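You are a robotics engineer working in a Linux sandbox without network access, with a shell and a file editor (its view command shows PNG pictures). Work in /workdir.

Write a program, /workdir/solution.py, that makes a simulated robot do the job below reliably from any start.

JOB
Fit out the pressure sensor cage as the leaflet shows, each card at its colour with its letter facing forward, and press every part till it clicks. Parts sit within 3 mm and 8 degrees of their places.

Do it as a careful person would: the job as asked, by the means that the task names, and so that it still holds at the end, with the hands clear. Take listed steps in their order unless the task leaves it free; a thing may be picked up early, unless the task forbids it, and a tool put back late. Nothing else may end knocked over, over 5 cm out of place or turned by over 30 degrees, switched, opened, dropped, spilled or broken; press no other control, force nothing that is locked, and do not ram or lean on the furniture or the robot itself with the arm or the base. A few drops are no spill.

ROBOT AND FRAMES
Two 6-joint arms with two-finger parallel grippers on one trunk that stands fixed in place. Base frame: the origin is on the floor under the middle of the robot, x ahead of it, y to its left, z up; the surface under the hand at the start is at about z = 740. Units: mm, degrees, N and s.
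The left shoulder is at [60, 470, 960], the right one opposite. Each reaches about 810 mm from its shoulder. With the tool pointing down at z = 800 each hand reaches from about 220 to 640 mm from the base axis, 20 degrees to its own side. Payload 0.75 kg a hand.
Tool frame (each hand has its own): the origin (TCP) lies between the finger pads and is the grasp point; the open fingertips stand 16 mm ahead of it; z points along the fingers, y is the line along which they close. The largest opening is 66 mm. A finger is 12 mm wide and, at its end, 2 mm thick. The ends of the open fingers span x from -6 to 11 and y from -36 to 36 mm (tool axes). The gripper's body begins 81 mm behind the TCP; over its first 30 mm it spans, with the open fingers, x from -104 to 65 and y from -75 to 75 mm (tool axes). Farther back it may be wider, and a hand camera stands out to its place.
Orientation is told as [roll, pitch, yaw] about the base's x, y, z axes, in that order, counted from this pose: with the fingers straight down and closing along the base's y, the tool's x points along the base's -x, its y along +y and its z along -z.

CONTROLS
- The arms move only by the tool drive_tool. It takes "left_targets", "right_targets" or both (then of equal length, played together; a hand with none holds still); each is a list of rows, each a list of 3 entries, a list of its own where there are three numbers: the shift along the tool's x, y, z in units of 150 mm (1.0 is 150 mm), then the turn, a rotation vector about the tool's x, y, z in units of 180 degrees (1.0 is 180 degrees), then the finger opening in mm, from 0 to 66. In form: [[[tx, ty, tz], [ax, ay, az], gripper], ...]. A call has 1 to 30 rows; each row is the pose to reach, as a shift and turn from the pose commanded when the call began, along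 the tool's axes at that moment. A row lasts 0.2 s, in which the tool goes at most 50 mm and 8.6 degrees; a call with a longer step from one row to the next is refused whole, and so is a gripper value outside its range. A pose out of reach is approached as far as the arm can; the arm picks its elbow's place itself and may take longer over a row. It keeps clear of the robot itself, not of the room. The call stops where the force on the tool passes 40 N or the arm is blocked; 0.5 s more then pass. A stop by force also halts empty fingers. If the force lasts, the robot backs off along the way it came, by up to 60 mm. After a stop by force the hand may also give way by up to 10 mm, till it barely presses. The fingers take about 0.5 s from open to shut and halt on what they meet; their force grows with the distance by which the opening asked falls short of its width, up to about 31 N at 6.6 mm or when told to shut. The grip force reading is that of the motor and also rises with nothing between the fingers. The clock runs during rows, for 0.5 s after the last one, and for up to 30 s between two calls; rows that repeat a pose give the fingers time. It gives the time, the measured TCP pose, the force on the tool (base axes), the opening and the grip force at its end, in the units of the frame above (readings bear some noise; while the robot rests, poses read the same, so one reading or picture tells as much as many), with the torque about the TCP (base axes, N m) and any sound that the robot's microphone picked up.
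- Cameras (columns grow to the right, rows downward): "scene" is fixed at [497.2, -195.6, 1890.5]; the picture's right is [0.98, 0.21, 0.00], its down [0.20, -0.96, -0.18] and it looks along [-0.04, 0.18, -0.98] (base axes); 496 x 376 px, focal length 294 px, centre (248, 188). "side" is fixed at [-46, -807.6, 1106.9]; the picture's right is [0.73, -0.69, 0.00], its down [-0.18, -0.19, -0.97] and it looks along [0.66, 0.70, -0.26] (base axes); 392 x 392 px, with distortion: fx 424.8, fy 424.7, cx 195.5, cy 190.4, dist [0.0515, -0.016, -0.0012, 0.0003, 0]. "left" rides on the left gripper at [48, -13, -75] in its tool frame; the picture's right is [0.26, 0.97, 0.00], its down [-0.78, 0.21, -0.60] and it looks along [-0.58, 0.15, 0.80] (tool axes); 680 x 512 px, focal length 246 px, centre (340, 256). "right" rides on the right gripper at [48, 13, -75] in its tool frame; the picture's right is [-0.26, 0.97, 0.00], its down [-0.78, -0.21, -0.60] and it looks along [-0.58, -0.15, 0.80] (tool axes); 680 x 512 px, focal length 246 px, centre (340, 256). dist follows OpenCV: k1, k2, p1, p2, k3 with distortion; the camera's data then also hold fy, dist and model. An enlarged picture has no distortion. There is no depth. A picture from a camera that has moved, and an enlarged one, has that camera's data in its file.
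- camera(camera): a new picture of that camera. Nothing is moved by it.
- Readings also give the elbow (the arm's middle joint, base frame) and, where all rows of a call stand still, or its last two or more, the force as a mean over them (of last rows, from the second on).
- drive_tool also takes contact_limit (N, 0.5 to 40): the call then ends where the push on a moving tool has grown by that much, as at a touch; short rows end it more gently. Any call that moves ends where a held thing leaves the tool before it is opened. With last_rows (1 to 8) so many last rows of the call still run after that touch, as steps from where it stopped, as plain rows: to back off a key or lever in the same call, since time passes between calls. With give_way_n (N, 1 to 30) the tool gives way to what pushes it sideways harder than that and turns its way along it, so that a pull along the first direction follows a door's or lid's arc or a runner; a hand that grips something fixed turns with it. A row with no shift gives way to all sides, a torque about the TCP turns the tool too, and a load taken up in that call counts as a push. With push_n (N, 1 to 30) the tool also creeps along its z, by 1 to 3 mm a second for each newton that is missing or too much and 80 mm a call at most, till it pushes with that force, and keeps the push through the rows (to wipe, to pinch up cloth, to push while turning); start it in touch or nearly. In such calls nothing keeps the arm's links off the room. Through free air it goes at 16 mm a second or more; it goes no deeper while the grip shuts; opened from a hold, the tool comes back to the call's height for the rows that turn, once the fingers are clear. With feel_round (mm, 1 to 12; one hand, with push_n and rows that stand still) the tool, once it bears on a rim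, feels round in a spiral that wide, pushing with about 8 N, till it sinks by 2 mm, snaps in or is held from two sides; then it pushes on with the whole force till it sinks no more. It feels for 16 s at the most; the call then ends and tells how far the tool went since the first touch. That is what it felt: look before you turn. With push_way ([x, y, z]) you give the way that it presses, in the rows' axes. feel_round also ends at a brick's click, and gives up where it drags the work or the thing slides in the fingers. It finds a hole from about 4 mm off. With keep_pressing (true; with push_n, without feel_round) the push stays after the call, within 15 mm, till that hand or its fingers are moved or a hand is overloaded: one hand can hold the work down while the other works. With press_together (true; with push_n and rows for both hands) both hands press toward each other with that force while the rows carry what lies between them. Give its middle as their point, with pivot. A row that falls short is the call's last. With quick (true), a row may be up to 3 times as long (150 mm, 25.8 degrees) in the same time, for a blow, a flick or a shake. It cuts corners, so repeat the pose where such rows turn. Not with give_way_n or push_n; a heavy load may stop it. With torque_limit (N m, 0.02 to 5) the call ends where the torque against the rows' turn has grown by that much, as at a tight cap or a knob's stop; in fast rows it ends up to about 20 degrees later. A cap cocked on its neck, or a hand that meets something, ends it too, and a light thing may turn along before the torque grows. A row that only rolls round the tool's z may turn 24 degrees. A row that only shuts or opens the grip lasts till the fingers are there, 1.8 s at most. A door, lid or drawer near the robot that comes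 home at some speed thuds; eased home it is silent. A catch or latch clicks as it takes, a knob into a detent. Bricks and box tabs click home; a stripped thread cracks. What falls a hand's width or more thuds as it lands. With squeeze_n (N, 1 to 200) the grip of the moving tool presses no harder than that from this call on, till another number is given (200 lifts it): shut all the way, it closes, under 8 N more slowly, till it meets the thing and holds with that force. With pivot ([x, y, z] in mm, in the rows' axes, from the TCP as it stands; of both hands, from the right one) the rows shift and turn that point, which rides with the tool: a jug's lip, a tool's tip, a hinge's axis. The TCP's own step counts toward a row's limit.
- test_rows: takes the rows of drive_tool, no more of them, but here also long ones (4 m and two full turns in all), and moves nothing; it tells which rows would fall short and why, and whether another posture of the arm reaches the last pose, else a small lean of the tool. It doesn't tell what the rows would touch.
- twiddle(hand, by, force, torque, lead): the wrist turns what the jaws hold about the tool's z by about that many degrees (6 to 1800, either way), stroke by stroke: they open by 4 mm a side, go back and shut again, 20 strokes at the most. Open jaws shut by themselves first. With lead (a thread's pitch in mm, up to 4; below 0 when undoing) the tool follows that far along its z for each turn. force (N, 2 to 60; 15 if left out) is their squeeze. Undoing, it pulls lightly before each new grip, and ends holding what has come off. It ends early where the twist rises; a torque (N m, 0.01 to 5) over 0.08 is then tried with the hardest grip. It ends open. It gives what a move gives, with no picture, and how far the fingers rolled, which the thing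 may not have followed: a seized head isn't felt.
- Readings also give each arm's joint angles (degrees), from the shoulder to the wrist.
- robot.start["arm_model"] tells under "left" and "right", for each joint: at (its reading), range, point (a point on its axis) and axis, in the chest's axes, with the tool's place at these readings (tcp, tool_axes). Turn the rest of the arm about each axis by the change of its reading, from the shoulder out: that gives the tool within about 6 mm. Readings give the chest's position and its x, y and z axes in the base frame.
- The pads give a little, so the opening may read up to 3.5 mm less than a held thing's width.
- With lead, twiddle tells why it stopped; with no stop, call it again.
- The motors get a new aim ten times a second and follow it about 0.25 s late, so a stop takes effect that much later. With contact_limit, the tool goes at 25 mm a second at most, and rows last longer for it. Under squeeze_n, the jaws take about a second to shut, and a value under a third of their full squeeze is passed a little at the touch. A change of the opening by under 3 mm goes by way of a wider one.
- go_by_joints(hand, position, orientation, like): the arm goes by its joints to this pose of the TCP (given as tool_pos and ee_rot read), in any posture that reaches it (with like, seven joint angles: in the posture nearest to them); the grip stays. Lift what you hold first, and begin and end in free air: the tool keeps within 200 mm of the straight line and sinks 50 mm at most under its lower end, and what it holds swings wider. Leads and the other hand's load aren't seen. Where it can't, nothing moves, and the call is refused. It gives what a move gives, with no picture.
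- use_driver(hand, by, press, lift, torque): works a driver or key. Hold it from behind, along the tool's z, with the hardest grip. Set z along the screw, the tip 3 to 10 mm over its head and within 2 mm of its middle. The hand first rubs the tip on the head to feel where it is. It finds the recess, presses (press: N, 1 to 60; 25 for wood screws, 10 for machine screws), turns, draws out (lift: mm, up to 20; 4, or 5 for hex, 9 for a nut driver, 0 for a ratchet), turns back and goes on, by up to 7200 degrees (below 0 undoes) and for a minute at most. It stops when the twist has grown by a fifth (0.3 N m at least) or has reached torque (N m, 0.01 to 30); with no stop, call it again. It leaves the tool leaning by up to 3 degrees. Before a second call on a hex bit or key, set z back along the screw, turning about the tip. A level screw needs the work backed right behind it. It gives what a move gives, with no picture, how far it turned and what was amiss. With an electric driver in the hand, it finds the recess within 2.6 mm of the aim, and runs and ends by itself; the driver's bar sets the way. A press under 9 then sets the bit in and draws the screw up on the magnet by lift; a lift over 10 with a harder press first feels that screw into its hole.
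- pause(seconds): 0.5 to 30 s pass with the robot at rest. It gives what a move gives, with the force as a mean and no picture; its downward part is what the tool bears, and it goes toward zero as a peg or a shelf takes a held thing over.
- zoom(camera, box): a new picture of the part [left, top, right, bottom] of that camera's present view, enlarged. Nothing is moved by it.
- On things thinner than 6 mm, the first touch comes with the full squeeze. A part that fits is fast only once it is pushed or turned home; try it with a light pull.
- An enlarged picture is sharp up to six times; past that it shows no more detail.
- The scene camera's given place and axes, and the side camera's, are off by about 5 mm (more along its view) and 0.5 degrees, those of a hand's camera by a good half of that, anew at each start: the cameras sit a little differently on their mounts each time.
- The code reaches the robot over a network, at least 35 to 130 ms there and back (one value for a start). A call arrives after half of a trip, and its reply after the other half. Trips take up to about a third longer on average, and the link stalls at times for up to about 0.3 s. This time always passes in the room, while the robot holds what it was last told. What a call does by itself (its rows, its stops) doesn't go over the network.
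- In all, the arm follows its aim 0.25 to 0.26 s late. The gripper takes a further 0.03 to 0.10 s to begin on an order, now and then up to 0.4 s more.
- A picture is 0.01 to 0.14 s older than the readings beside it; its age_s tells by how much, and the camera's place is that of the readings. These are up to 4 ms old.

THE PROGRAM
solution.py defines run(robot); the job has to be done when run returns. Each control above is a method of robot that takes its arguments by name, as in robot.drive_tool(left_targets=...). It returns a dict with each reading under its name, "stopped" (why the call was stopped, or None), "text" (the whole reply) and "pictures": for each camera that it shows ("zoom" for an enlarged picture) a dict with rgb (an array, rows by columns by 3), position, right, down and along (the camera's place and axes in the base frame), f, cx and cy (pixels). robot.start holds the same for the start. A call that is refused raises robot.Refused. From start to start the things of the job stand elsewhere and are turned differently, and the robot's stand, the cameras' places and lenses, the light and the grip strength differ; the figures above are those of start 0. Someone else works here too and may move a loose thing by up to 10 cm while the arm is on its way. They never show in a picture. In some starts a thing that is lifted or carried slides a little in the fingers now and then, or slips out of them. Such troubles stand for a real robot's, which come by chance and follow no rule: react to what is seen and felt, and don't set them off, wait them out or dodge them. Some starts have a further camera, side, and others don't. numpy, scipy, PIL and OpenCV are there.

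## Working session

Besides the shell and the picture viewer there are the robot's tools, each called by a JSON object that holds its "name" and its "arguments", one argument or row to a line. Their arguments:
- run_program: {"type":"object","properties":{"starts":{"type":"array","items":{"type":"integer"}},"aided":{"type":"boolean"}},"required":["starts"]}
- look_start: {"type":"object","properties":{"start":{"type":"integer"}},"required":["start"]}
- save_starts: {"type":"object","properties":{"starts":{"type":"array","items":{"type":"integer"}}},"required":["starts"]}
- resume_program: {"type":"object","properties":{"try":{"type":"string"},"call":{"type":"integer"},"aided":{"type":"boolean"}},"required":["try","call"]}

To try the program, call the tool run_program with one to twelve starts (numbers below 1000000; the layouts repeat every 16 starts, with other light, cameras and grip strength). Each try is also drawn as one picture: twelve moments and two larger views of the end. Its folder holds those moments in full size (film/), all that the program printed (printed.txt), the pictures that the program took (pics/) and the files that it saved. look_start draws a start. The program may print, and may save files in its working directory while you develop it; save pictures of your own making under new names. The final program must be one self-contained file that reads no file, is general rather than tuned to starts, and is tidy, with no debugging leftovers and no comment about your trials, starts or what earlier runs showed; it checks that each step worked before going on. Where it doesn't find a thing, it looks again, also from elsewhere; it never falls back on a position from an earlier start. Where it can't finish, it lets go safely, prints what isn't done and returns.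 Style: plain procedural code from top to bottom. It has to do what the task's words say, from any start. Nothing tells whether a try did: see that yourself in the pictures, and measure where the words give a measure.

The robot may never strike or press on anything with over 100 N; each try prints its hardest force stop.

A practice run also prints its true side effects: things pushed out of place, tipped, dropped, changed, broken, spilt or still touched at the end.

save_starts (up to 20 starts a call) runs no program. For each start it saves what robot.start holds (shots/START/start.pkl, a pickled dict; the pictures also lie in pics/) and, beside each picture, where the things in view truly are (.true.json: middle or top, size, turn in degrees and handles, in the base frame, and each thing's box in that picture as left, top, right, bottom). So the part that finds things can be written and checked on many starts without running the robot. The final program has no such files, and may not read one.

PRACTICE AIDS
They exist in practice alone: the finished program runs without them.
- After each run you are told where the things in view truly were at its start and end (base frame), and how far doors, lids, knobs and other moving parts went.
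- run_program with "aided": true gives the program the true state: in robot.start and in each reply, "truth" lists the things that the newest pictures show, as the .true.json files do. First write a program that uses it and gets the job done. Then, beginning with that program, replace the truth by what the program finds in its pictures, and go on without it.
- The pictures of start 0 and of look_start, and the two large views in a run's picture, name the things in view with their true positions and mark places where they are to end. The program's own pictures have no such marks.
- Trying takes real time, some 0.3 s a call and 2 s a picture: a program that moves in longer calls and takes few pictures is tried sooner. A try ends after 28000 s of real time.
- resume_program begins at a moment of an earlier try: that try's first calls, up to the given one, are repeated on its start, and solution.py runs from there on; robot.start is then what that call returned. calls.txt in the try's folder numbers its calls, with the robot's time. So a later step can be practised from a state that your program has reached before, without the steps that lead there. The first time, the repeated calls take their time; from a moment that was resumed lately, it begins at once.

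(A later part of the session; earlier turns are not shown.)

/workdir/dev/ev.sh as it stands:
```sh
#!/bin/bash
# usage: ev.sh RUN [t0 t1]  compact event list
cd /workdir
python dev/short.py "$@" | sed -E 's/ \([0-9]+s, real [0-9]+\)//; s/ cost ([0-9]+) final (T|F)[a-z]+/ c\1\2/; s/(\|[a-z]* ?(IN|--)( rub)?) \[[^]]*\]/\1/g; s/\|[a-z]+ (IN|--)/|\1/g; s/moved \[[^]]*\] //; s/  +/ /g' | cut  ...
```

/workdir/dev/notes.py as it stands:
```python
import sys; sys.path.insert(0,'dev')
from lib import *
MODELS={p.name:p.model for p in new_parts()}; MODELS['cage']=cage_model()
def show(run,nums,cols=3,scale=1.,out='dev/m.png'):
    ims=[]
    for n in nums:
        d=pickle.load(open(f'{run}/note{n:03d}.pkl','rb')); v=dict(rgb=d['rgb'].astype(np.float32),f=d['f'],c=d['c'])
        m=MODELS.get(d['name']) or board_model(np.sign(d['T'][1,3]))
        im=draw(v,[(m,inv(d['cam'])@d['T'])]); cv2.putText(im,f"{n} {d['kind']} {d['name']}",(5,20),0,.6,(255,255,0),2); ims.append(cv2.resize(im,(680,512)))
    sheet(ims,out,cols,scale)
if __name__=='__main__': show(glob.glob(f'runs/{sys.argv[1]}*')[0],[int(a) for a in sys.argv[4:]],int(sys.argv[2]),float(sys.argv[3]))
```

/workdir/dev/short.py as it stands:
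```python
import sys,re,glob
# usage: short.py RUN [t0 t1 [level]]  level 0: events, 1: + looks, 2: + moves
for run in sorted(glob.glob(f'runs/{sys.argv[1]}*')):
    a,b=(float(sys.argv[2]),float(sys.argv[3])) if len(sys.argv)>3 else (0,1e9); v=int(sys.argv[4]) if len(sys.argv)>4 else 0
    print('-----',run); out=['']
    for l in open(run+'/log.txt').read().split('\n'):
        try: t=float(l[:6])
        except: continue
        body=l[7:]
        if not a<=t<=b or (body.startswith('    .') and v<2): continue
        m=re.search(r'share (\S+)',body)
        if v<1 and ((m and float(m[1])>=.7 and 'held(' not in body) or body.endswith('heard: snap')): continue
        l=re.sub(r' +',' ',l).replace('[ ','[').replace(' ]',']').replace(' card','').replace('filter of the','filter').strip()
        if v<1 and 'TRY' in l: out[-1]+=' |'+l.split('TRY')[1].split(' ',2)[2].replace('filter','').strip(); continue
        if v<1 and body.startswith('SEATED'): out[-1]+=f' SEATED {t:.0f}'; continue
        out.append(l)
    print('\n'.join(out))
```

{"name": "run_program", "arguments": {
  "starts": [115,116,117,118,119,120,121,122,123,124,125,126]
}}

```text
start 115: the program ran to its end; ended at 816 s after 534 calls; force stops 0; side effects: none; picture: runs/038_start115/film.png
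truly, at the start (base frame, mm): sensor cage middle [580.0, 55.0, 766.0], turned -86.0 degrees; red sensor card middle [579.0, 426.0, 785.0], turned -88.0 degrees; yellow sensor card middle [584.0, 326.0, 785.0], turned -88.0 degrees; green sensor card middle [577.0, 476.0, 785.0], turned -88.0 degrees; blue sensor card middle [582.0, 376.0, 785.0], turned -88.0 degrees; black controller card middle [586.0, 274.0, 781.0], turned -88.0 degrees; lock bar middle [548.0, -246.0, 765.0], turned -92.0 degrees; line filter middle [462.0, -194.0, 765.0], turned -9.0 degrees; line filter middle [480.0, -245.0, 765.0], turned -76.0 degrees; line filter middle [518.0, -412.0, 750.0], turned -169.0 degrees; line filter middle [733.0, -199.0, 757.0], turned 143.0 degrees; terminal block middle [469.0, -366.0, 766.0], turned 103.0 degrees; fuse carrier middle [696.0, -352.0, 765.0], turned 31.0 degrees; parts board middle [572.0, 376.0, 750.0], turned -88.0 degrees
truly, at the end (base frame, mm): sensor cage middle [587.0, 57.0, 766.0], turned -86.0 degrees; red sensor card middle [588.0, 126.0, 791.0], turned -86.0 degrees; yellow sensor card middle [590.0, 94.0, 791.0], turned -86.0 degrees; green sensor card middle [592.0, 61.0, 791.0], turned -86.0 degrees; blue sensor card middle [595.0, 28.0, 791.0], turned -86.0 degrees; black controller card middle [597.0, -8.0, 787.0], turned -86.0 degrees; lock bar middle [569.0, 55.0, 798.0], turned 94.0 degrees; line filter middle [607.0, 28.0, 837.0], turned 22.0 degrees; line filter middle [600.0, 127.0, 837.0], turned 148.0 degrees; line filter middle [604.0, 62.0, 837.0], turned 6.0 degrees; line filter middle [602.0, 96.0, 837.0], turned -116.0 degrees; terminal block middle [584.0, 177.0, 772.0], turned -86.0 degrees; fuse carrier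 middle [601.0, -63.0, 774.0], turned 109.0 degrees
Trouble: the cage is not where it was.
All parts are fitted and have clicked.

start 116: the program ran to its end; ended at 794 s after 549 calls; force stops 0; side effects: none; picture: runs/038_start116/film.png
truly, at the start (base frame, mm): sensor cage middle [583.0, 49.0, 766.0], turned -99.0 degrees; red sensor card middle [588.0, 420.0, 785.0], turned -90.0 degrees; yellow sensor card middle [588.0, 320.0, 785.0], turned -90.0 degrees; green sensor card middle [588.0, 470.0, 785.0], turned -90.0 degrees; blue sensor card middle [588.0, 370.0, 785.0], turned -90.0 degrees; black controller card middle [588.0, 268.0, 781.0], turned -90.0 degrees; lock bar middle [465.0, -332.0, 765.0], turned 167.0 degrees; line filter middle [531.0, -236.0, 765.0], turned -127.0 degrees; line filter middle [454.0, -48.0, 757.0], turned -118.0 degrees; line filter middle [621.0, -166.0, 765.0], turned -165.0 degrees; line filter middle [615.0, -367.0, 765.0], turned -72.0 degrees; terminal block middle [616.0, -215.0, 766.0], turned 28.0 degrees; fuse carrier middle [460.0, -387.0, 757.0], turned 123.0 degrees; parts board middle [573.0, -252.0, 753.0], turned -90.0 degrees
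truly, at the end (base frame, mm): sensor cage middle [590.0, 55.0, 766.0], turned -93.0 degrees; red sensor card middle [600.0, 124.0, 791.0], turned -93.0 degrees; yellow sensor card middle [598.0, 91.0, 791.0], turned -93.0 degrees; green sensor card middle [596.0, 58.0, 791.0], turned -94.0 degrees; blue sensor card middle [594.0, 25.0, 791.0], turned -93.0 degrees; black controller card middle [592.0, -11.0, 788.0], turned -94.0 degrees; lock bar middle [572.0, 56.0, 798.0], turned -93.0 degrees; line filter middle [608.0, 56.0, 837.0], turned -90.0 degrees; line filter middle [610.0, 91.0, 837.0], turned -133.0 degrees; line filter middle [612.0, 122.0, 837.0], turned -168.0 degrees; line filter middle [606.0, 24.0, 837.0], turned -36.0 degrees; terminal block middle [603.0, 174.0, 772.0], turned 87.0 degrees; fuse carrier middle [589.0, -66.0, 773.0], turned -141.0 degrees
All parts are fitted and have clicked.

start 117: the program ran to its end; ended at 770 s after 554 calls; force stops 0; side effects: none; picture: runs/038_start117/film.png
truly, at the start (base frame, mm): sensor cage middle [585.0, -53.0, 766.0], turned -89.0 degrees; red sensor card middle [588.0, 320.0, 785.0], turned -90.0 degrees; yellow sensor card middle [588.0, 220.0, 785.0], turned -90.0 degrees; green sensor card middle [588.0, 370.0, 785.0], turned -90.0 degrees; blue sensor card middle [588.0, 270.0, 785.0], turned -90.0 degrees; black controller card middle [611.0, 168.0, 781.0], turned -93.0 degrees; lock bar middle [715.0, -411.0, 764.0], turned -26.0 degrees; line filter middle [428.0, -264.0, 757.0], turned -179.0 degrees; line filter middle [482.0, -241.0, 765.0], turned -149.0 degrees; line filter middle [489.0, -339.0, 765.0], turned 143.0 degrees; line filter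 middle [599.0, -532.0, 757.0], turned -175.0 degrees; terminal block middle [581.0, -360.0, 766.0], turned 169.0 degrees; fuse carrier middle [549.0, -465.0, 765.0], turned 141.0 degrees; parts board middle [585.0, -348.0, 753.0], turned -90.0 degrees
truly, at the end (base frame, mm): sensor cage middle [588.0, -57.0, 766.0], turned -82.0 degrees; red sensor card middle [583.0, 13.0, 791.0], turned -82.0 degrees; yellow sensor card middle [588.0, -20.0, 791.0], turned -82.0 degrees; green sensor card middle [593.0, -52.0, 791.0], turned -82.0 degrees; blue sensor card middle [598.0, -85.0, 791.0], turned -82.0 degrees; black controller card middle [603.0, -121.0, 787.0], turned -82.0 degrees; lock bar middle [570.0, -59.0, 798.0], turned 98.0 degrees; line filter middle [604.0, -51.0, 837.0], turned -129.0 degrees; line filter middle [595.0, 15.0, 837.0], turned -102.0 degrees; line filter middle [600.0, -18.0, 837.0], turned -169.0 degrees; line filter middle [609.0, -84.0, 837.0], turned -106.0 degrees; terminal block middle [576.0, 63.0, 772.0], turned -81.0 degrees; fuse carrier middle [610.0, -174.0, 773.0], turned -78.0 degrees
All parts are fitted and have clicked.

start 118: the program ran to its end; ended at 851 s after 538 calls; force stops 0; side effects: none; picture: runs/038_start118/film.png
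truly, at the start (base frame, mm): sensor cage middle [580.0, -49.0, 766.0], turned -92.0 degrees; red sensor card middle [588.0, 320.0, 785.0], turned -90.0 degrees; yellow sensor card middle [588.0, 220.0, 785.0], turned -90.0 degrees; green sensor card middle [588.0, 370.0, 785.0], turned -90.0 degrees; blue sensor card middle [588.0, 270.0, 785.0], turned -90.0 degrees; black controller card middle [576.0, 168.0, 781.0], turned -90.0 degrees; lock bar middle [565.0, -351.0, 765.0], turned 173.0 degrees; line filter middle [520.0, -241.0, 765.0], turned 35.0 degrees; line filter middle [514.0, -547.0, 757.0], turned -45.0 degrees; line filter middle [743.0, -331.0, 757.0], turned 141.0 degrees; line filter middle [346.0, -281.0, 757.0], turned 177.0 degrees; terminal block middle [466.0, -194.0, 748.0], turned 139.0 degrees; fuse carrier middle [385.0, -289.0, 749.0], turned -87.0 degrees; parts board middle [578.0, -350.0, 753.0], turned -90.0 degrees
truly, at the end (base frame, mm): sensor cage middle [585.0, -56.0, 766.0], turned -91.0 degrees; red sensor card middle [591.0, 13.0, 791.0], turned -91.0 degrees; yellow sensor card middle [591.0, -20.0, 791.0], turned -90.0 degrees; green sensor card middle [590.0, -53.0, 791.0], turned -91.0 degrees; blue sensor card middle [590.0, -86.0, 791.0], turned -91.0 degrees; black controller card middle [589.0, -122.0, 787.0], turned -91.0 degrees; lock bar middle [566.0, -56.0, 798.0], turned -91.0 degrees; line filter middle [603.0, 13.0, 837.0], turned 76.0 degrees; line filter middle [602.0, -86.0, 837.0], turned 11.0 degrees; line filter middle [602.0, -54.0, 837.0], turned -127.0 degrees; line filter middle [603.0, -20.0, 837.0], turned -135.0 degrees; terminal block middle [592.0, 64.0, 772.0], turned -90.0 degrees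; fuse carrier middle [588.0, -176.0, 773.0], turned -30.0 degrees
All parts are fitted and have clicked.

start 119: the program ran to its end; ended at 802 s after 522 calls; force stops 0; side effects: none; picture: runs/038_start119/film.png
truly, at the start (base frame, mm): sensor cage middle [581.0, -33.0, 766.0], turned -83.0 degrees; red sensor card middle [583.0, 330.0, 785.0], turned -91.0 degrees; yellow sensor card middle [581.0, 230.0, 785.0], turned -91.0 degrees; green sensor card middle [583.0, 380.0, 785.0], turned -91.0 degrees; blue sensor card middle [582.0, 280.0, 785.0], turned -91.0 degrees; black controller card middle [652.0, 191.0, 781.0], turned 88.0 degrees; lock bar middle [500.0, -341.0, 765.0], turned 178.0 degrees; line filter middle [599.0, -295.0, 765.0], turned 25.0 degrees; line filter middle [408.0, -386.0, 757.0], turned -137.0 degrees; line filter middle [603.0, -493.0, 757.0], turned -74.0 degrees; line filter middle [697.0, -502.0, 757.0], turned -59.0 degrees; terminal block middle [766.0, -337.0, 758.0], turned -60.0 degrees; fuse carrier middle [575.0, -245.0, 765.0], turned 159.0 degrees; parts board middle [578.0, -350.0, 753.0], turned -90.0 degrees
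truly, at the end (base frame, mm): sensor cage middle [584.0, -37.0, 766.0], turned -91.0 degrees; red sensor card middle [591.0, 33.0, 791.0], turned -91.0 degrees; yellow sensor card middle [590.0, 0.0, 791.0], turned -91.0 degrees; green sensor card middle [589.0, -33.0, 791.0], turned -91.0 degrees; blue sensor card middle [589.0, -66.0, 791.0], turned -91.0 degrees; black controller card middle [588.0, -103.0, 787.0], turned -91.0 degrees; lock bar middle [565.0, -36.0, 798.0], turned -91.0 degrees; line filter middle [603.0, 33.0, 837.0], turned 65.0 degrees; line filter middle [601.0, -66.0, 837.0], turned -88.0 degrees; line filter middle [601.0, -33.0, 837.0], turned 72.0 degrees; line filter middle [602.0, -1.0, 837.0], turned 36.0 degrees; terminal block middle [592.0, 83.0, 772.0], turned -91.0 degrees; fuse carrier middle [587.0, -157.0, 773.0], turned 93.0 degrees
Trouble: the fuse carrier is not where it was.
All parts are fitted and have clicked.

start 120: the program ran to its end; ended at 1206 s after 835 calls; force stops 0; side effects: none; picture: runs/038_start120/film.png
truly, at the start (base frame, mm): sensor cage middle [584.0, 46.0, 766.0], turned -93.0 degrees; red sensor card middle [588.0, 420.0, 785.0], turned -90.0 degrees; yellow sensor card middle [588.0, 320.0, 785.0], turned -90.0 degrees; green sensor card middle [588.0, 470.0, 785.0], turned -90.0 degrees; blue sensor card middle [588.0, 370.0, 785.0], turned -90.0 degrees; black controller card middle [667.0, 269.0, 781.0], turned 75.0 degrees; lock bar middle [729.0, -272.0, 762.0], turned -58.0 degrees; line filter middle [533.0, -362.0, 765.0], turned 100.0 degrees; line filter middle [654.0, -428.0, 757.0], turned 122.0 degrees; line filter middle [553.0, -437.0,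 757.0], turned 113.0 degrees; line filter middle [413.0, -230.0, 757.0], turned -143.0 degrees; terminal block middle [512.0, -229.0, 766.0], turned -139.0 degrees; fuse carrier middle [611.0, -374.0, 765.0], turned 97.0 degrees; parts board middle [578.0, -250.0, 753.0], turned -90.0 degrees
truly, at the end (base frame, mm): sensor cage middle [595.0, 49.0, 766.0], turned -87.0 degrees; red sensor card middle [597.0, 119.0, 791.0], turned -87.0 degrees; yellow sensor card middle [599.0, 86.0, 791.0], turned -88.0 degrees; green sensor card middle [600.0, 53.0, 791.0], turned -87.0 degrees; blue sensor card middle [602.0, 20.0, 791.0], turned -88.0 degrees; black controller card middle [603.0, -17.0, 788.0], turned -88.0 degrees; lock bar middle [577.0, 48.0, 798.0], turned -87.0 degrees; line filter middle [609.0, 119.0, 837.0], turned -6.0 degrees; line filter middle [614.0, 20.0, 837.0], turned 165.0 degrees; line filter middle [612.0, 54.0, 837.0], turned 170.0 degrees; line filter middle [611.0, 86.0, 837.0], turned -106.0 degrees; terminal block middle [595.0, 169.0, 772.0], turned -88.0 degrees; fuse carrier middle [606.0, -71.0, 773.0], turned 105.0 degrees
Trouble: the black card slipped.
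Trouble: the filter of the yellow card slipped.
Trouble: the fuse carrier has to be taken anew.
Trouble: the fingers did not get round the fuse carrier.
Trouble: the fingers did not get round the fuse carrier.
Trouble: the fingers did not get round the fuse carrier.
All parts are fitted and have clicked.

start 121: the program ran to its end; ended at 1149 s after 718 calls; force stops 0; side effects: none; picture: runs/038_start121/film.png
truly, at the start (base frame, mm): sensor cage middle [578.0, 10.0, 766.0], turned -90.0 degrees; red sensor card middle [575.0, 373.0, 785.0], turned -92.0 degrees; yellow sensor card middle [572.0, 273.0, 785.0], turned -92.0 degrees; green sensor card middle [576.0, 423.0, 785.0], turned -92.0 degrees; blue sensor card middle [574.0, 323.0, 785.0], turned -92.0 degrees; black controller card middle [628.0, 206.0, 781.0], turned 152.0 degrees; lock bar middle [412.0, -435.0, 757.0], turned -18.0 degrees; line filter middle [516.0, -185.0, 765.0], turned 50.0 degrees; line filter middle [397.0, -196.0, 757.0], turned -122.0 degrees; line filter middle [541.0, -295.0, 765.0], turned 173.0 degrees; line filter middle [690.0, -292.0, 765.0], turned -177.0 degrees; terminal block middle [726.0, -398.0, 756.0], turned -109.0 degrees; fuse carrier middle [489.0, -141.0, 757.0], turned 20.0 degrees; parts board middle [578.0, -300.0, 753.0], turned -90.0 degrees
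truly, at the end (base frame, mm): sensor cage middle [583.0, 17.0, 766.0], turned -101.0 degrees; red sensor card middle [602.0, 85.0, 791.0], turned -101.0 degrees; yellow sensor card middle [595.0, 52.0, 791.0], turned -101.0 degrees; green sensor card middle [589.0, 20.0, 791.0], turned -101.0 degrees; blue sensor card middle [583.0, -13.0, 791.0], turned -101.0 degrees; black controller card middle [576.0, -48.0, 787.0], turned -101.0 degrees; lock bar middle [565.0, 21.0, 798.0], turned 79.0 degrees; line filter middle [613.0, 83.0, 837.0], turned 61.0 degrees; line filter middle [601.0, 18.0, 837.0], turned -110.0 degrees; line filter middle [607.0, 49.0, 837.0], turned -156.0 degrees; line filter middle [595.0, -15.0, 837.0], turned -136.0 degrees; terminal block middle [329.0, -230.0, 756.0], turned 30.0 degrees; fuse carrier middle [336.0, -297.0, 757.0], turned 34.0 degrees
Trouble: the red card slipped.
Not done: the terminal block is not fitted; the fuse carrier is not fitted.

start 122: the program ran to its end; ended at 861 s after 565 calls; force stops 0; side effects: none; picture: runs/038_start122/film.png
truly, at the start (base frame, mm): sensor cage middle [582.0, 13.0, 766.0], turned -91.0 degrees; red sensor card middle [588.0, 370.0, 785.0], turned -90.0 degrees; yellow sensor card middle [588.0, 270.0, 785.0], turned -90.0 degrees; green sensor card middle [588.0, 420.0, 785.0], turned -90.0 degrees; blue sensor card middle [588.0, 320.0, 785.0], turned -90.0 degrees; black controller card middle [678.0, 252.0, 781.0], turned -172.0 degrees; lock bar middle [658.0, -300.0, 765.0], turned -90.0 degrees; line filter middle [696.0, -351.0, 765.0], turned 45.0 degrees; line filter middle [486.0, -139.0, 757.0], turned -23.0 degrees; line filter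 middle [462.0, -207.0, 765.0], turned 90.0 degrees; line filter middle [365.0, -156.0, 757.0], turned -123.0 degrees; terminal block middle [495.0, -404.0, 766.0], turned -90.0 degrees; fuse carrier middle [545.0, -467.0, 757.0], turned -78.0 degrees; parts board middle [578.0, -300.0, 753.0], turned -90.0 degrees; parts board middle [578.0, 320.0, 750.0], turned -90.0 degrees
truly, at the end (base frame, mm): sensor cage middle [591.0, 13.0, 766.0], turned -97.0 degrees; red sensor card middle [604.0, 82.0, 791.0], turned -97.0 degrees; yellow sensor card middle [600.0, 49.0, 791.0], turned -96.0 degrees; green sensor card middle [596.0, 17.0, 791.0], turned -97.0 degrees; blue sensor card middle [593.0, -16.0, 791.0], turned -97.0 degrees; black controller card middle [588.0, -52.0, 787.0], turned -97.0 degrees; lock bar middle [572.0, 16.0, 798.0], turned -97.0 degrees; line filter middle [612.0, 48.0, 837.0], turned 92.0 degrees; line filter middle [608.0, 15.0, 837.0], turned 13.0 degrees; line filter middle [616.0, 81.0, 837.0], turned 107.0 degrees; line filter middle [604.0, -17.0, 837.0], turned -100.0 degrees; terminal block middle [610.0, 132.0, 772.0], turned 83.0 degrees; fuse carrier middle [582.0, -106.0, 773.0], turned -152.0 degrees
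Trouble: the fuse carrier is not where it was.
All parts are fitted and have clicked.

start 123: the program ran to its end; ended at 867 s after 570 calls; force stops 0; side effects: none; picture: runs/038_start123/film.png
truly, at the start (base frame, mm): sensor cage middle [584.0, 18.0, 766.0], turned -88.0 degrees; red sensor card middle [587.0, 364.0, 785.0], turned -89.0 degrees; yellow sensor card middle [589.0, 264.0, 785.0], turned -89.0 degrees; green sensor card middle [586.0, 414.0, 785.0], turned -89.0 degrees; blue sensor card middle [588.0, 314.0, 785.0], turned -89.0 degrees; black controller card middle [590.0, 212.0, 781.0], turned -89.0 degrees; lock bar middle [709.0, -242.0, 764.0], turned 180.0 degrees; line filter middle [469.0, -381.0, 765.0], turned -174.0 degrees; line filter middle [370.0, -139.0, 757.0], turned 178.0 degrees; line filter middle [576.0, -282.0, 765.0], turned 25.0 degrees; line filter middle [515.0, -491.0, 757.0], turned -60.0 degrees; terminal block middle [433.0, -111.0, 758.0], turned -134.0 degrees; fuse carrier middle [509.0, -305.0, 765.0], turned -27.0 degrees; parts board middle [578.0, -300.0, 753.0], turned -90.0 degrees; parts board middle [578.0, 314.0, 750.0], turned -89.0 degrees
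truly, at the end (base frame, mm): sensor cage middle [589.0, 18.0, 766.0], turned -91.0 degrees; red sensor card middle [595.0, 88.0, 791.0], turned -90.0 degrees; yellow sensor card middle [595.0, 55.0, 791.0], turned -91.0 degrees; green sensor card middle [594.0, 21.0, 791.0], turned -91.0 degrees; blue sensor card middle [594.0, -11.0, 791.0], turned -91.0 degrees; black controller card middle [593.0, -48.0, 787.0], turned -91.0 degrees; lock bar middle [570.0, 18.0, 798.0], turned -91.0 degrees; line filter middle [607.0, 55.0, 837.0], turned -132.0 degrees; line filter middle [607.0, 87.0, 837.0], turned 160.0 degrees; line filter middle [606.0, 21.0, 837.0], turned 50.0 degrees; line filter middle [606.0, -11.0, 837.0], turned 16.0 degrees; terminal block middle [596.0, 138.0, 772.0], turned 89.0 degrees; fuse carrier middle [593.0, -102.0, 774.0], turned -143.0 degrees
Trouble: the fuse carrier slipped.
All parts are fitted and have clicked.

start 124: the program ran to its end; ended at 810 s after 528 calls; force stops 0; side effects: none; picture: runs/038_start124/film.png
truly, at the start (base frame, mm): sensor cage middle [580.0, -59.0, 766.0], turned -85.0 degrees; red sensor card middle [588.0, 320.0, 785.0], turned -90.0 degrees; yellow sensor card middle [588.0, 220.0, 785.0], turned -90.0 degrees; green sensor card middle [588.0, 370.0, 785.0], turned -90.0 degrees; blue sensor card middle [588.0, 270.0, 785.0], turned -90.0 degrees; black controller card middle [588.0, 168.0, 781.0], turned -90.0 degrees; lock bar middle [484.0, -239.0, 765.0], turned -4.0 degrees; line filter middle [689.0, -129.0, 757.0], turned -82.0 degrees; line filter middle [400.0, -156.0, 757.0], turned 148.0 degrees; line filter middle [557.0, -513.0, 757.0], turned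 -150.0 degrees; line filter middle [490.0, -344.0, 765.0], turned 78.0 degrees; terminal block middle [778.0, -327.0, 758.0], turned 18.0 degrees; fuse carrier middle [608.0, -279.0, 765.0], turned -176.0 degrees; parts board middle [578.0, -350.0, 753.0], turned -90.0 degrees
truly, at the end (base frame, mm): sensor cage middle [590.0, -62.0, 766.0], turned -90.0 degrees; red sensor card middle [595.0, 8.0, 791.0], turned -90.0 degrees; yellow sensor card middle [595.0, -25.0, 791.0], turned -90.0 degrees; green sensor card middle [595.0, -58.0, 791.0], turned -90.0 degrees; blue sensor card middle [595.0, -91.0, 791.0], turned -90.0 degrees; black controller card middle [595.0, -127.0, 787.0], turned -90.0 degrees; lock bar middle [571.0, -62.0, 798.0], turned 90.0 degrees; line filter middle [607.0, -58.0, 837.0], turned 22.0 degrees; line filter middle [607.0, -26.0, 837.0], turned -166.0 degrees; line filter middle [607.0, -91.0, 837.0], turned -94.0 degrees; line filter middle [607.0, 8.0, 837.0], turned 132.0 degrees; terminal block middle [595.0, 58.0, 772.0], turned 90.0 degrees; fuse carrier middle [595.0, -182.0, 773.0], turned -82.0 degrees
All parts are fitted and have clicked.

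start 125: the program ran to its end; ended at 1400 s after 973 calls; force stops 0; side effects: none; picture: runs/038_start125/film.png
truly, at the start (base frame, mm): sensor cage middle [578.0, -48.0, 766.0], turned -87.0 degrees; red sensor card middle [588.0, 320.0, 785.0], turned -90.0 degrees; yellow sensor card middle [588.0, 220.0, 785.0], turned -90.0 degrees; green sensor card middle [588.0, 370.0, 785.0], turned -90.0 degrees; blue sensor card middle [588.0, 270.0, 785.0], turned -90.0 degrees; black controller card middle [651.0, 149.0, 781.0], turned -144.0 degrees; lock bar middle [765.0, -421.0, 757.0], turned 90.0 degrees; line filter middle [686.0, -514.0, 757.0], turned 40.0 degrees; line filter middle [454.0, -107.0, 757.0], turned -8.0 degrees; line filter middle [604.0, -293.0, 765.0], turned -162.0 degrees; line filter middle [471.0, -367.0, 765.0], turned -49.0 degrees; terminal block middle [511.0, -241.0, 766.0], turned 104.0 degrees; fuse carrier middle [483.0, -214.0, 757.0], turned 158.0 degrees; parts board middle [577.0, -338.0, 753.0], turned -91.0 degrees; parts board middle [578.0, 270.0, 750.0], turned -90.0 degrees
truly, at the end (base frame, mm): sensor cage middle [585.0, -53.0, 766.0], turned -87.0 degrees; red sensor card middle [586.0, 17.0, 791.0], turned -87.0 degrees; yellow sensor card middle [588.0, -16.0, 791.0], turned -86.0 degrees; green sensor card middle [590.0, -49.0, 791.0], turned -87.0 degrees; blue sensor card middle [592.0, -82.0, 791.0], turned -87.0 degrees; black controller card middle [594.0, -118.0, 787.0], turned -87.0 degrees; lock bar middle [566.0, -54.0, 798.0], turned 93.0 degrees; line filter middle [602.0, -49.0, 837.0], turned 109.0 degrees; line filter middle [598.0, 17.0, 837.0], turned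 20.0 degrees; line filter middle [600.0, -16.0, 837.0], turned -116.0 degrees; line filter middle [604.0, -82.0, 837.0], turned -6.0 degrees; terminal block middle [583.0, 67.0, 772.0], turned -87.0 degrees; fuse carrier middle [597.0, -173.0, 773.0], turned 116.0 degrees
Trouble: the filter of the blue card is not to be found.
Trouble: the filter of the blue card is not to be found.
Trouble: the filter of the blue card is not to be found.
Trouble: the filter of the blue card is not to be found.
All parts are fitted and have clicked.

start 126: the program ran to its end; ended at 831 s after 562 calls; force stops 0; side effects: none; picture: runs/038_start126/film.png
truly, at the start (base frame, mm): sensor cage middle [577.0, -39.0, 766.0], turned -93.0 degrees; red sensor card middle [592.0, 329.0, 785.0], turned -91.0 degrees; yellow sensor card middle [590.0, 229.0, 785.0], turned -91.0 degrees; green sensor card middle [593.0, 379.0, 785.0], turned -91.0 degrees; blue sensor card middle [591.0, 279.0, 785.0], turned -91.0 degrees; black controller card middle [589.0, 177.0, 781.0], turned -91.0 degrees; lock bar middle [670.0, -436.0, 763.0], turned 125.0 degrees; line filter middle [467.0, -151.0, 757.0], turned -151.0 degrees; line filter middle [611.0, -284.0, 765.0], turned -62.0 degrees; line filter middle [558.0, -393.0, 765.0], turned 96.0 degrees; line filter middle [491.0, -272.0, 765.0], turned 170.0 degrees; terminal block middle [444.0, -257.0, 766.0], turned -9.0 degrees; fuse carrier middle [550.0, -281.0, 765.0], turned 67.0 degrees; parts board middle [531.0, -366.0, 753.0], turned -109.0 degrees; parts board middle [581.0, 280.0, 750.0], turned -91.0 degrees
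truly, at the end (base frame, mm): sensor cage middle [584.0, -45.0, 766.0], turned -86.0 degrees; red sensor card middle [585.0, 24.0, 791.0], turned -87.0 degrees; yellow sensor card middle [587.0, -8.0, 791.0], turned -86.0 degrees; green sensor card middle [589.0, -41.0, 791.0], turned -86.0 degrees; blue sensor card middle [591.0, -74.0, 791.0], turned -87.0 degrees; black controller card middle [593.0, -110.0, 787.0], turned -86.0 degrees; lock bar middle [565.0, -47.0, 798.0], turned 94.0 degrees; line filter middle [603.0, -75.0, 837.0], turned -114.0 degrees; line filter middle [597.0, 24.0, 837.0], turned 8.0 degrees; line filter middle [601.0, -40.0, 837.0], turned 152.0 degrees; line filter middle [599.0, -8.0, 837.0], turned -135.0 degrees; terminal block middle [582.0, 75.0, 772.0], turned -86.0 degrees; fuse carrier middle [596.0, -165.0, 773.0], turned 156.0 degrees; parts board middle [531.0, -366.0, 753.0], turned -109.0 degrees
All parts are fitted and have clicked.
```

```bash
cd /workdir; dev/ev.sh 038_start121 | grep -v INSPECTED | tail -45
```

```text
----- runs/038_start121

5.5 #0 FIND scene cage:[583 1 766] parts :[567 314 750] parts :[584 -309 753] red ca:[578 364 785] yellow:[576 264 785] green :[579 414 785] blue c:[577 314 785] black :[632 198 782] lock b:[418 -446 
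5.5 mount left True [-1.02 -0.05 -2.89]
45.6 calib left True 6 1.4 [-0.13 0.55 0.26 0.2 -2.3 3.01]
49.5 mount right True [4.27 3.27 -3.87]
73.1 calib right True 6 0.7 [-0.9 0.37 -0.44 1.24 0.67 -2.47]
77.1 #13 FIND scene
83.1 == fuse carrier right c30F w 19.0 tilts 1 0 to [348. -298.]
156.7 #19 look(0.33) cage share 0.33 at [341.5 1.5 740.2] up 1.0
165.9 == red left c1T w 18.0 tilts 0 0 to [359. 80.]
180.2 TROUBLE the red slipped
184.7 #23 FIND scene red ca:[577 363 785]
191.3 == red left c1T w 18.0 tilts 0 0 to [359. 80.] |IN SEATED 218
221.8 == yellow left c13T w 44.0 tilts 0 0 to [369. 45.] |IN SEATED 254
257.1 == green left c14T w 44.0 tilts 0 0 to [379. 14.] |IN rub SEATED 298
300.5 == blue left c14T w 44.0 tilts 5 5 to [390. -17.] |IN SEATED 332
334.6 == black left c69F w 44.0 tilts 19 20 to [357. 300.]
377.5 == black left c18T w 44.0 tilts 13 15 to [400. -50.] |IN rub SEATED 412
418.3 == lock bar right c8T w 25.4 tilts 10 11 to [341. 0.] |IN SEATED 456
465.4 == filter red right c7T w 21.0 tilts 21 20 to [360. 81.] |-- rub |-- rub |--
505.9 LIFT OUT |IN rub SEATED 522
525.6 == filter yellow right c4T w 21.0 tilts 16 15 to [372. 50.] |IN SEATED 552
554.6 == filter green right c3T w 21.0 tilts 10 10 to [382. 19.] |-- rub |IN SEATED 590
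593.1 == filter blue right c12T w 21.0 tilts 21 20 to [391. -14.]
608.2 #84 held(0.77) filter blue share 0.80 at [391.5 -14.8 869.9] up 1.0 |IN SEATED 622
625.5 == terminal block right c153F w 16.0 tilts 35 35 to [336. -234.]
682.6 == terminal block right c136F w 16.0 tilts 0 0 to [330. -225.]
721.4 == terminal block right c136F w 16.0 tilts 0 0 to [330. -225.]
763.4 == terminal block right c136F w 16.0 tilts 0 0 to [330. -225.]
801.5 == terminal block right c136F w 16.0 tilts 0 0 to [330. -225.]
840.8 == terminal block right c136F w 16.0 tilts 1 0 to [330. -225.]
878.7 == terminal block right c136F w 16.0 tilts 0 0 to [330. -225.]
914.2 == terminal block right c136F w 16.0 tilts 0 0 to [330. -225.]
949.6 == terminal block right c136F w 16.0 tilts 1 0 to [330. -225.]
983.4 == terminal block right c136F w 16.0 tilts 0 0 to [330. -225.]
1019.6 == terminal block right c136F w 16.0 tilts 0 0 to [330. -225.]
1056.1 == terminal block right c136F w 16.0 tilts 0 0 to [330. -225.]
1113.2 CAGE False True (array([-155., 24.]), 3)
1129.5 CAGE False True (array([-78., 22.]), -9)
1145.0 CAGE False True (array([3., 9.]), -11)
1145.0 CAGE True True (array([3., 9.]), -11)
```

```bash
cd /workdir && dev/ev.sh 038_start120 | awk '/terminal/{f=1} f' | tail -42 | cut -c1-170
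```

```text
894.4 #126 held(0.64) fuse carrier share 0.66 at [354.6 -87.6 869.] up 1.0
896.9 #128 held(0.68) fuse carrier share 0.71 at [356.6 -80. 787.9] up 1.0 |IN
905.3 #130 held(0.63) fuse carrier share 0.66 at [350.3 -86. 755.2] up 1.0
905.3 LIFT OUT
910.5 #132 held(0.66) fuse carrier share 0.66 at [352.9 -85.5 866.5] up 1.0
913.0 #134 held(0.74) fuse carrier share 0.74 at [356.6 -79.4 788.1] up 1.0 |IN
918.7 #136 held(0.66) fuse carrier share 0.68 at [345.9 -90.8 754.3] up 1.0
918.7 LIFT OUT
923.8 #138 held(0.70) fuse carrier share 0.70 at [349.4 -84.6 868.7] up 1.0
926.5 #140 held(0.73) fuse carrier share 0.74 at [355.1 -79.7 788.2] up 1.0 |IN
933.0 #142 held(0.73) fuse carrier share 0.74 at [350.2 -85.1 754.5] up 1.0
933.0 LIFT OUT
937.7 #144 held(0.73) fuse carrier share 0.73 at [351. -85.1 868.] up 1.0
940.2 #146 held(0.76) fuse carrier share 0.76 at [353.4 -79.3 788.6] up 1.0 |IN
950.6 #148 held(0.75) fuse carrier share 0.76 at [350.7 -86. 754.3] up 1.0
950.6 LIFT OUT
955.5 #150 held(0.70) fuse carrier share 0.70 at [351.7 -84.8 869.6] up 1.0
958.3 #152 held(0.76) fuse carrier share 0.76 at [355. -78.9 788.8] up 1.0 |IN
965.0 #154 held(0.74) fuse carrier share 0.76 at [350.2 -86.2 754.4] up 1.0
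965.0 LIFT OUT
970.0 #156 held(0.75) fuse carrier share 0.75 at [349.5 -86. 867.6] up 1.0
972.7 #158 held(0.76) fuse carrier share 0.76 at [354.5 -78.4 788.6] up 1.0 |IN
980.0 #160 held(0.73) fuse carrier share 0.73 at [349.4 -85.6 754.7] up 1.0
980.0 LIFT OUT
985.0 #162 held(0.72) fuse carrier share 0.72 at [350.3 -84.2 869.2] up 1.0
987.8 #164 held(0.74) fuse carrier share 0.74 at [355.1 -79.2 791.8] up 1.0 |IN
993.6 #166 held(0.74) fuse carrier share 0.78 at [350. -86.6 757.7] up 1.0
993.6 LIFT OUT
998.6 #168 held(0.75) fuse carrier share 0.76 at [349.3 -85. 866.4] up 1.0
1001.1 #170 held(0.73) fuse carrier share 0.74 at [354.3 -78.8 789.2] up 1.0 |IN
1007.7 #172 held(0.75) fuse carrier share 0.75 at [353.3 -84.9 760.2] up 1.0
1020.5 TROUBLE the fingers did not get round the fuse carrier
1027.3 TROUBLE the fingers did not get round the fuse carrier
1034.8 TROUBLE the fingers did not get round the fuse carrier
1034.8 NOT SEATED fuse carrier
1041.0 INSPECTED fuse carrier (array([354., -85., 788.]), array([0.01, -0.02, -1.]))
1041.0 == fuse carrier right c110F w 19.0 tilts 55 35 to [353. -314.]
1101.0 INSPECTED fuse carrier (array([350., -319., 748.]), array([1. , 0. , -0.02]))
1101.0 == fuse carrier right c49T w 19.0 tilts 41 50 to [363. -89.] |IN SEATED 1160
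1184.0 CAGE False True (array([-129., -5.]), 3)
1202.0 CAGE False True (array([8., 3.]), 3)
1202.0 CAGE True True (array([8., 3.]), 3)
```

```bash
cd /workdir && python dev/short.py 038_start120 740 906 1 | cut -c1-170
```

```text
----- runs/038_start120

743.0 SEATED filter blue
745.4 #105 inspect terminal block share 1.00 moved [-0.4 -1.2 1.9 0. 0.7 0.2] at [520.6 -231.6 749.4] up 1.0
745.4 INSPECTED terminal block (array([521., -232., 767.]), array([0., 0., 1.]))
745.4 == terminal block right cost 56 final False w 32.0 tilts 20 20 to [470. 0.] (11s, real 1168)
755.7 #106 look terminal block share 1.00 moved [0. -0.3 -0.3 -0.1 0.2 0.2] at [520.6 -231.9 749.1] up 1.0
764.1 #107 held terminal block share 0.93 moved [0.2 0.1 -0.1 -0.1 -0.3 0.3] at [469.2 -0.7 765.2] up 1.0
770.4 #108 look terminal block share 0.99 moved [0.2 0.3 0.7 -0.6 -0. -0.] at [472.4 2.2 740.7] up 1.0
778.1 #109 inspect terminal block share 0.98 moved [-2.7 -1.8 -0.6 0.6 -0.1 -0.3] at [469.7 0.5 740.1] up 1.0
778.1 INSPECTED terminal block (array([470., 0., 758.]), array([-0., 0., 1.]))
778.1 == terminal block left cost 16 final True w 32.0 tilts 20 20 to [351. 158.] (2s, real 1199)
783.3 #110 look terminal block share 0.99 moved [-0.1 1. -0.3 0.5 -0. -0.1] at [469.7 1.4 739.8] up 1.0
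793.6 #111 held terminal block share 0.90 moved [0.2 0.6 0.4 -0.5 -0.2 0.1] at [350.5 153.8 874.5] up 1.0
793.6 #112 look cage share 0.86 moved [-1.8 -2.8 0.8 -0.5 -0.6 0.3] at [342.8 34.1 740.2] up 1.0
795.7 #113 held terminal block share 0.90 moved [0.1 0.1 0.1 0. -0.2 0.1] at [351. 153.3 781.7] up 1.0
795.7 #114 look cage share 0.88 moved [-0.7 -0.2 0.2 -0.2 -0.3 -0.2] at [342.1 33.8 740.3] up 1.0
800.4 TRY termin IN [-1.4 0.4 -4.5]
800.4 ! drive_tool heard: snap
804.9 SEATED terminal block
812.5 #115 inspect fuse carrier share 0.89 moved [-2.4 1.3 2.7 0.3 0.2 4.7] at [620.7 -376.3 742.5] up 1.0
812.5 INSPECTED fuse carrier (array([621., -376., 759.]), array([0., -0., 1.]))
812.5 == fuse carrier right cost 6 final True w 19.0 tilts 0 1 to [349. -83.] (17s, real 1253)
828.5 #116 look fuse carrier share 0.82 moved [-0.4 -0.6 2. 0.3 -0.1 -1.2] at [620.2 -376.8 744.5] up 1.0
843.3 #117 held(0.51) fuse carrier share 0.64 moved [-1.1 4.3 4.1 7.3 2. 0.2] at [351.2 -85.8 879.5] up 0.99
843.3 #118 look cage share 0.85 moved [2.2 3.7 -0.2 0.5 0.6 -0.] at [344.3 37.6 740.1] up 1.0
843.3 TROUBLE the fuse carrier has to be taken anew
843.3 #119 held(0.76) fuse carrier share 0.78 moved [0.2 -0.6 0.7 -1.1 -0.5 -0.] at [351.4 -86.5 880.3] up 0.99
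854.6 #120 look(0.00) fuse carrier share 0.01 moved [15.5 4.7 0.1 -0.2 -0. 0.] at [359.2 -296.3 740.1] up 1.0
856.3 #121 inspect fuse carrier share 0.16 moved [28.2 10. -0. 0. 0. 0.1] at [371.8 -291. 740.] up 1.0
861.4 #122 inspect fuse carrier share 0.00 moved [-15.9 7.3 -0. -0. 0. -0.] at [327.7 -293.7 740.] up 1.0
861.4 #123 fallen fuse carrier share 0.87 moved [46.7 15.1 -18.2 2.9 0.1 -119.1] at [390.3 -285.9 721.8] up 1.0
861.4 #124 fallen fuse carrier share 0.85 moved [45.7 13.3 -21.3 0.1 -0.5 -161.] at [389.4 -287.7 718.7] up 1.0
861.4 INSPECTED fuse carrier (array([390., -286., 739.]), array([0.02, -0.04, 1.]))
861.4 == fuse carrier right cost 12 final True w 19.0 tilts 2 0 to [352. -80.] (12s, real 1313)
881.5 #125 look fuse carrier share 0.79 moved [-0.5 -1.3 0.7 -0.5 0.1 -1.6] at [389.9 -287.1 722.4] up 1.0
894.4 #126 held(0.64) fuse carrier share 0.66 moved [0.3 -0.8 1.2 -0. 0.4 -0.] at [354.6 -87.6 869.] up 1.0
894.4 #127 look cage share 0.83 moved [-0.2 -0.1 0.1 0.2 -0.3 0.2] at [344. 37.5 740.2] up 1.0
896.9 #128 held(0.68) fuse carrier share 0.71 moved [0.1 -0.4 -0.4 -1.6 -0.4 -0.] at [356.6 -80. 787.9] up 1.0
896.9 #129 look cage share 0.85 moved [-0. 0.2 0.2 -0. -0.3 -0.1] at [344. 37.7 740.4] up 1.0
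902.4 TRY fuse c IN [-1.1 0.4 -6.2]
905.3 #130 held(0.63) fuse carrier share 0.66 moved [-0.1 0.3 0.3 0.6 0.4 -0.] at [350.3 -86. 755.2] up 1.0
905.3 #131 look cage share 0.84 moved [0.3 -0.1 0.2 0.1 0. -0.1] at [344.3 37.6 740.6] up 1.0
905.3 LIFT OUT
```

```bash
cd /workdir && cat dev/replay.py; python dev/short.py 038_start121 620 765 1 | cut -c1-170
```

```text
exec(open('dev/lib.py').read())
def load(run,n):
    """restores bot state and view of a note"""
    run=glob.glob(f'runs/{run}*')[0]; s=int(run.split('start')[1])%16
    set_up(SimpleNamespace(start=pickle.load(open(f'shots/{s}/start.pkl','rb'))))
    d=pickle.load(open(f'{run}/note{n:03d}.pkl','rb'))
    for t in bot.things: t.pose=d['things'].get(t.name)
    b=[t for t in bot.boards]
    truth=json.load(open(f'shots/{s}/pics/000_scene.true.json'))['things']
    for t in truth:
        if t['name']=='parts board': bot.boards[int(t['centre'][1]<0)].pose=flat_pose(*t['centre'][:2],TABLE,t['yaw']+90)
    thing=[t for t in bot.things if t.name==d['name']][0]
    view=dict(rgb=d['rgb'].astype(np.float32),f=d['f'],c=d['c'],pose=d['cam'],covers=[(finger_model(d.get('gap',66)),P) for _,P in d['covers'][:1]])
    return d,thing,view
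----- runs/038_start121

621.9 SEATED filter blue
625.5 #88 inspect terminal block share 0.92 moved [-6.6 1.2 -0.5 0.2 -0.1 -0.3] at [711. -401.6 755.8] up 0.0
625.5 INSPECTED terminal block (array([728., -407., 756.]), array([-1. , 0.01, 0.]))
625.5 == terminal block right cost 153 final False w 16.0 tilts 35 35 to [336. -234.] (30s, real 986)
650.3 #89 look terminal block share 1.00 moved [0.5 0.1 1. 0. -0.2 -0.4] at [711.5 -401.5 756.9] up 0.01
671.6 #90 held terminal block share 1.00 moved [0.4 -0.7 -1.9 -0.6 -0.5 0.3] at [351.6 -249.2 784.5] up -0.02
678.4 #91 look terminal block share 0.98 moved [-0.1 0.4 -0. -0.1 -0.5 -0.3] at [342.4 -250. 756.] up -0.01
682.6 #92 inspect terminal block share 0.99 moved [0.2 -0.1 1.1 0.4 0.2 0.] at [342.6 -250.1 757.1] up 0.0
682.6 INSPECTED terminal block (array([334., -235., 757.]), array([1. , 0.01, 0.]))
682.6 == terminal block right cost 136 final False w 16.0 tilts 0 0 to [330. -225.] (64s, real 1094)
703.0 #93 look terminal block share 0.98 moved [0.4 -0.1 -0.2 -0.3 0.1 -0.2] at [342.9 -250.2 756.9] up -0.0
711.2 #94 held terminal block share 0.97 moved [0.1 0.2 -0.5 -0.1 -0.1 -0.1] at [343.6 -249.6 780.2] up -0.0
718.0 #95 look terminal block share 0.98 moved [-0.2 0.4 0.7 -0.2 -0.2 0.2] at [343.7 -249.8 756.7] up -0.0
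721.4 #96 inspect terminal block share 0.99 moved [-0.1 -0.1 0.6 0.4 -0.2 0.] at [343.6 -249.9 757.3] up 0.0
721.4 INSPECTED terminal block (array([335., -234., 757.]), array([-1. , -0.01, 0.]))
721.4 == terminal block right cost 136 final False w 16.0 tilts 0 0 to [330. -225.] (45s, real 1172)
743.1 #97 look terminal block share 0.98 moved [0.3 -0.3 -0.4 -0.4 0.2 -0.1] at [343.9 -250.2 756.9] up -0.0
752.2 #98 held terminal block share 0.97 moved [-0. 0.2 -0.2 -0.1 -0.1 -0.4] at [344.4 -250. 780.5] up -0.0
760.0 #99 look terminal block share 0.98 moved [-0. -0.1 0.9 -0. -0.1 -0.] at [344.7 -249.7 756.9] up -0.0
763.4 #100 inspect terminal block share 0.99 moved [-0.1 0.3 0.5 0.3 -0.2 0.] at [344.6 -249.3 757.4] up 0.0
763.4 INSPECTED terminal block (array([336., -234., 757.]), array([-1. , -0.01, 0.]))
763.4 == terminal block right cost 136 final False w 16.0 tilts 0 0 to [330. -225.] (16s, real 1222)
```

```bash
cd /workdir && python dev/notes.py 038_start120 3 0.6 115 116 117 119 123 128
```

```text
(no output)
```

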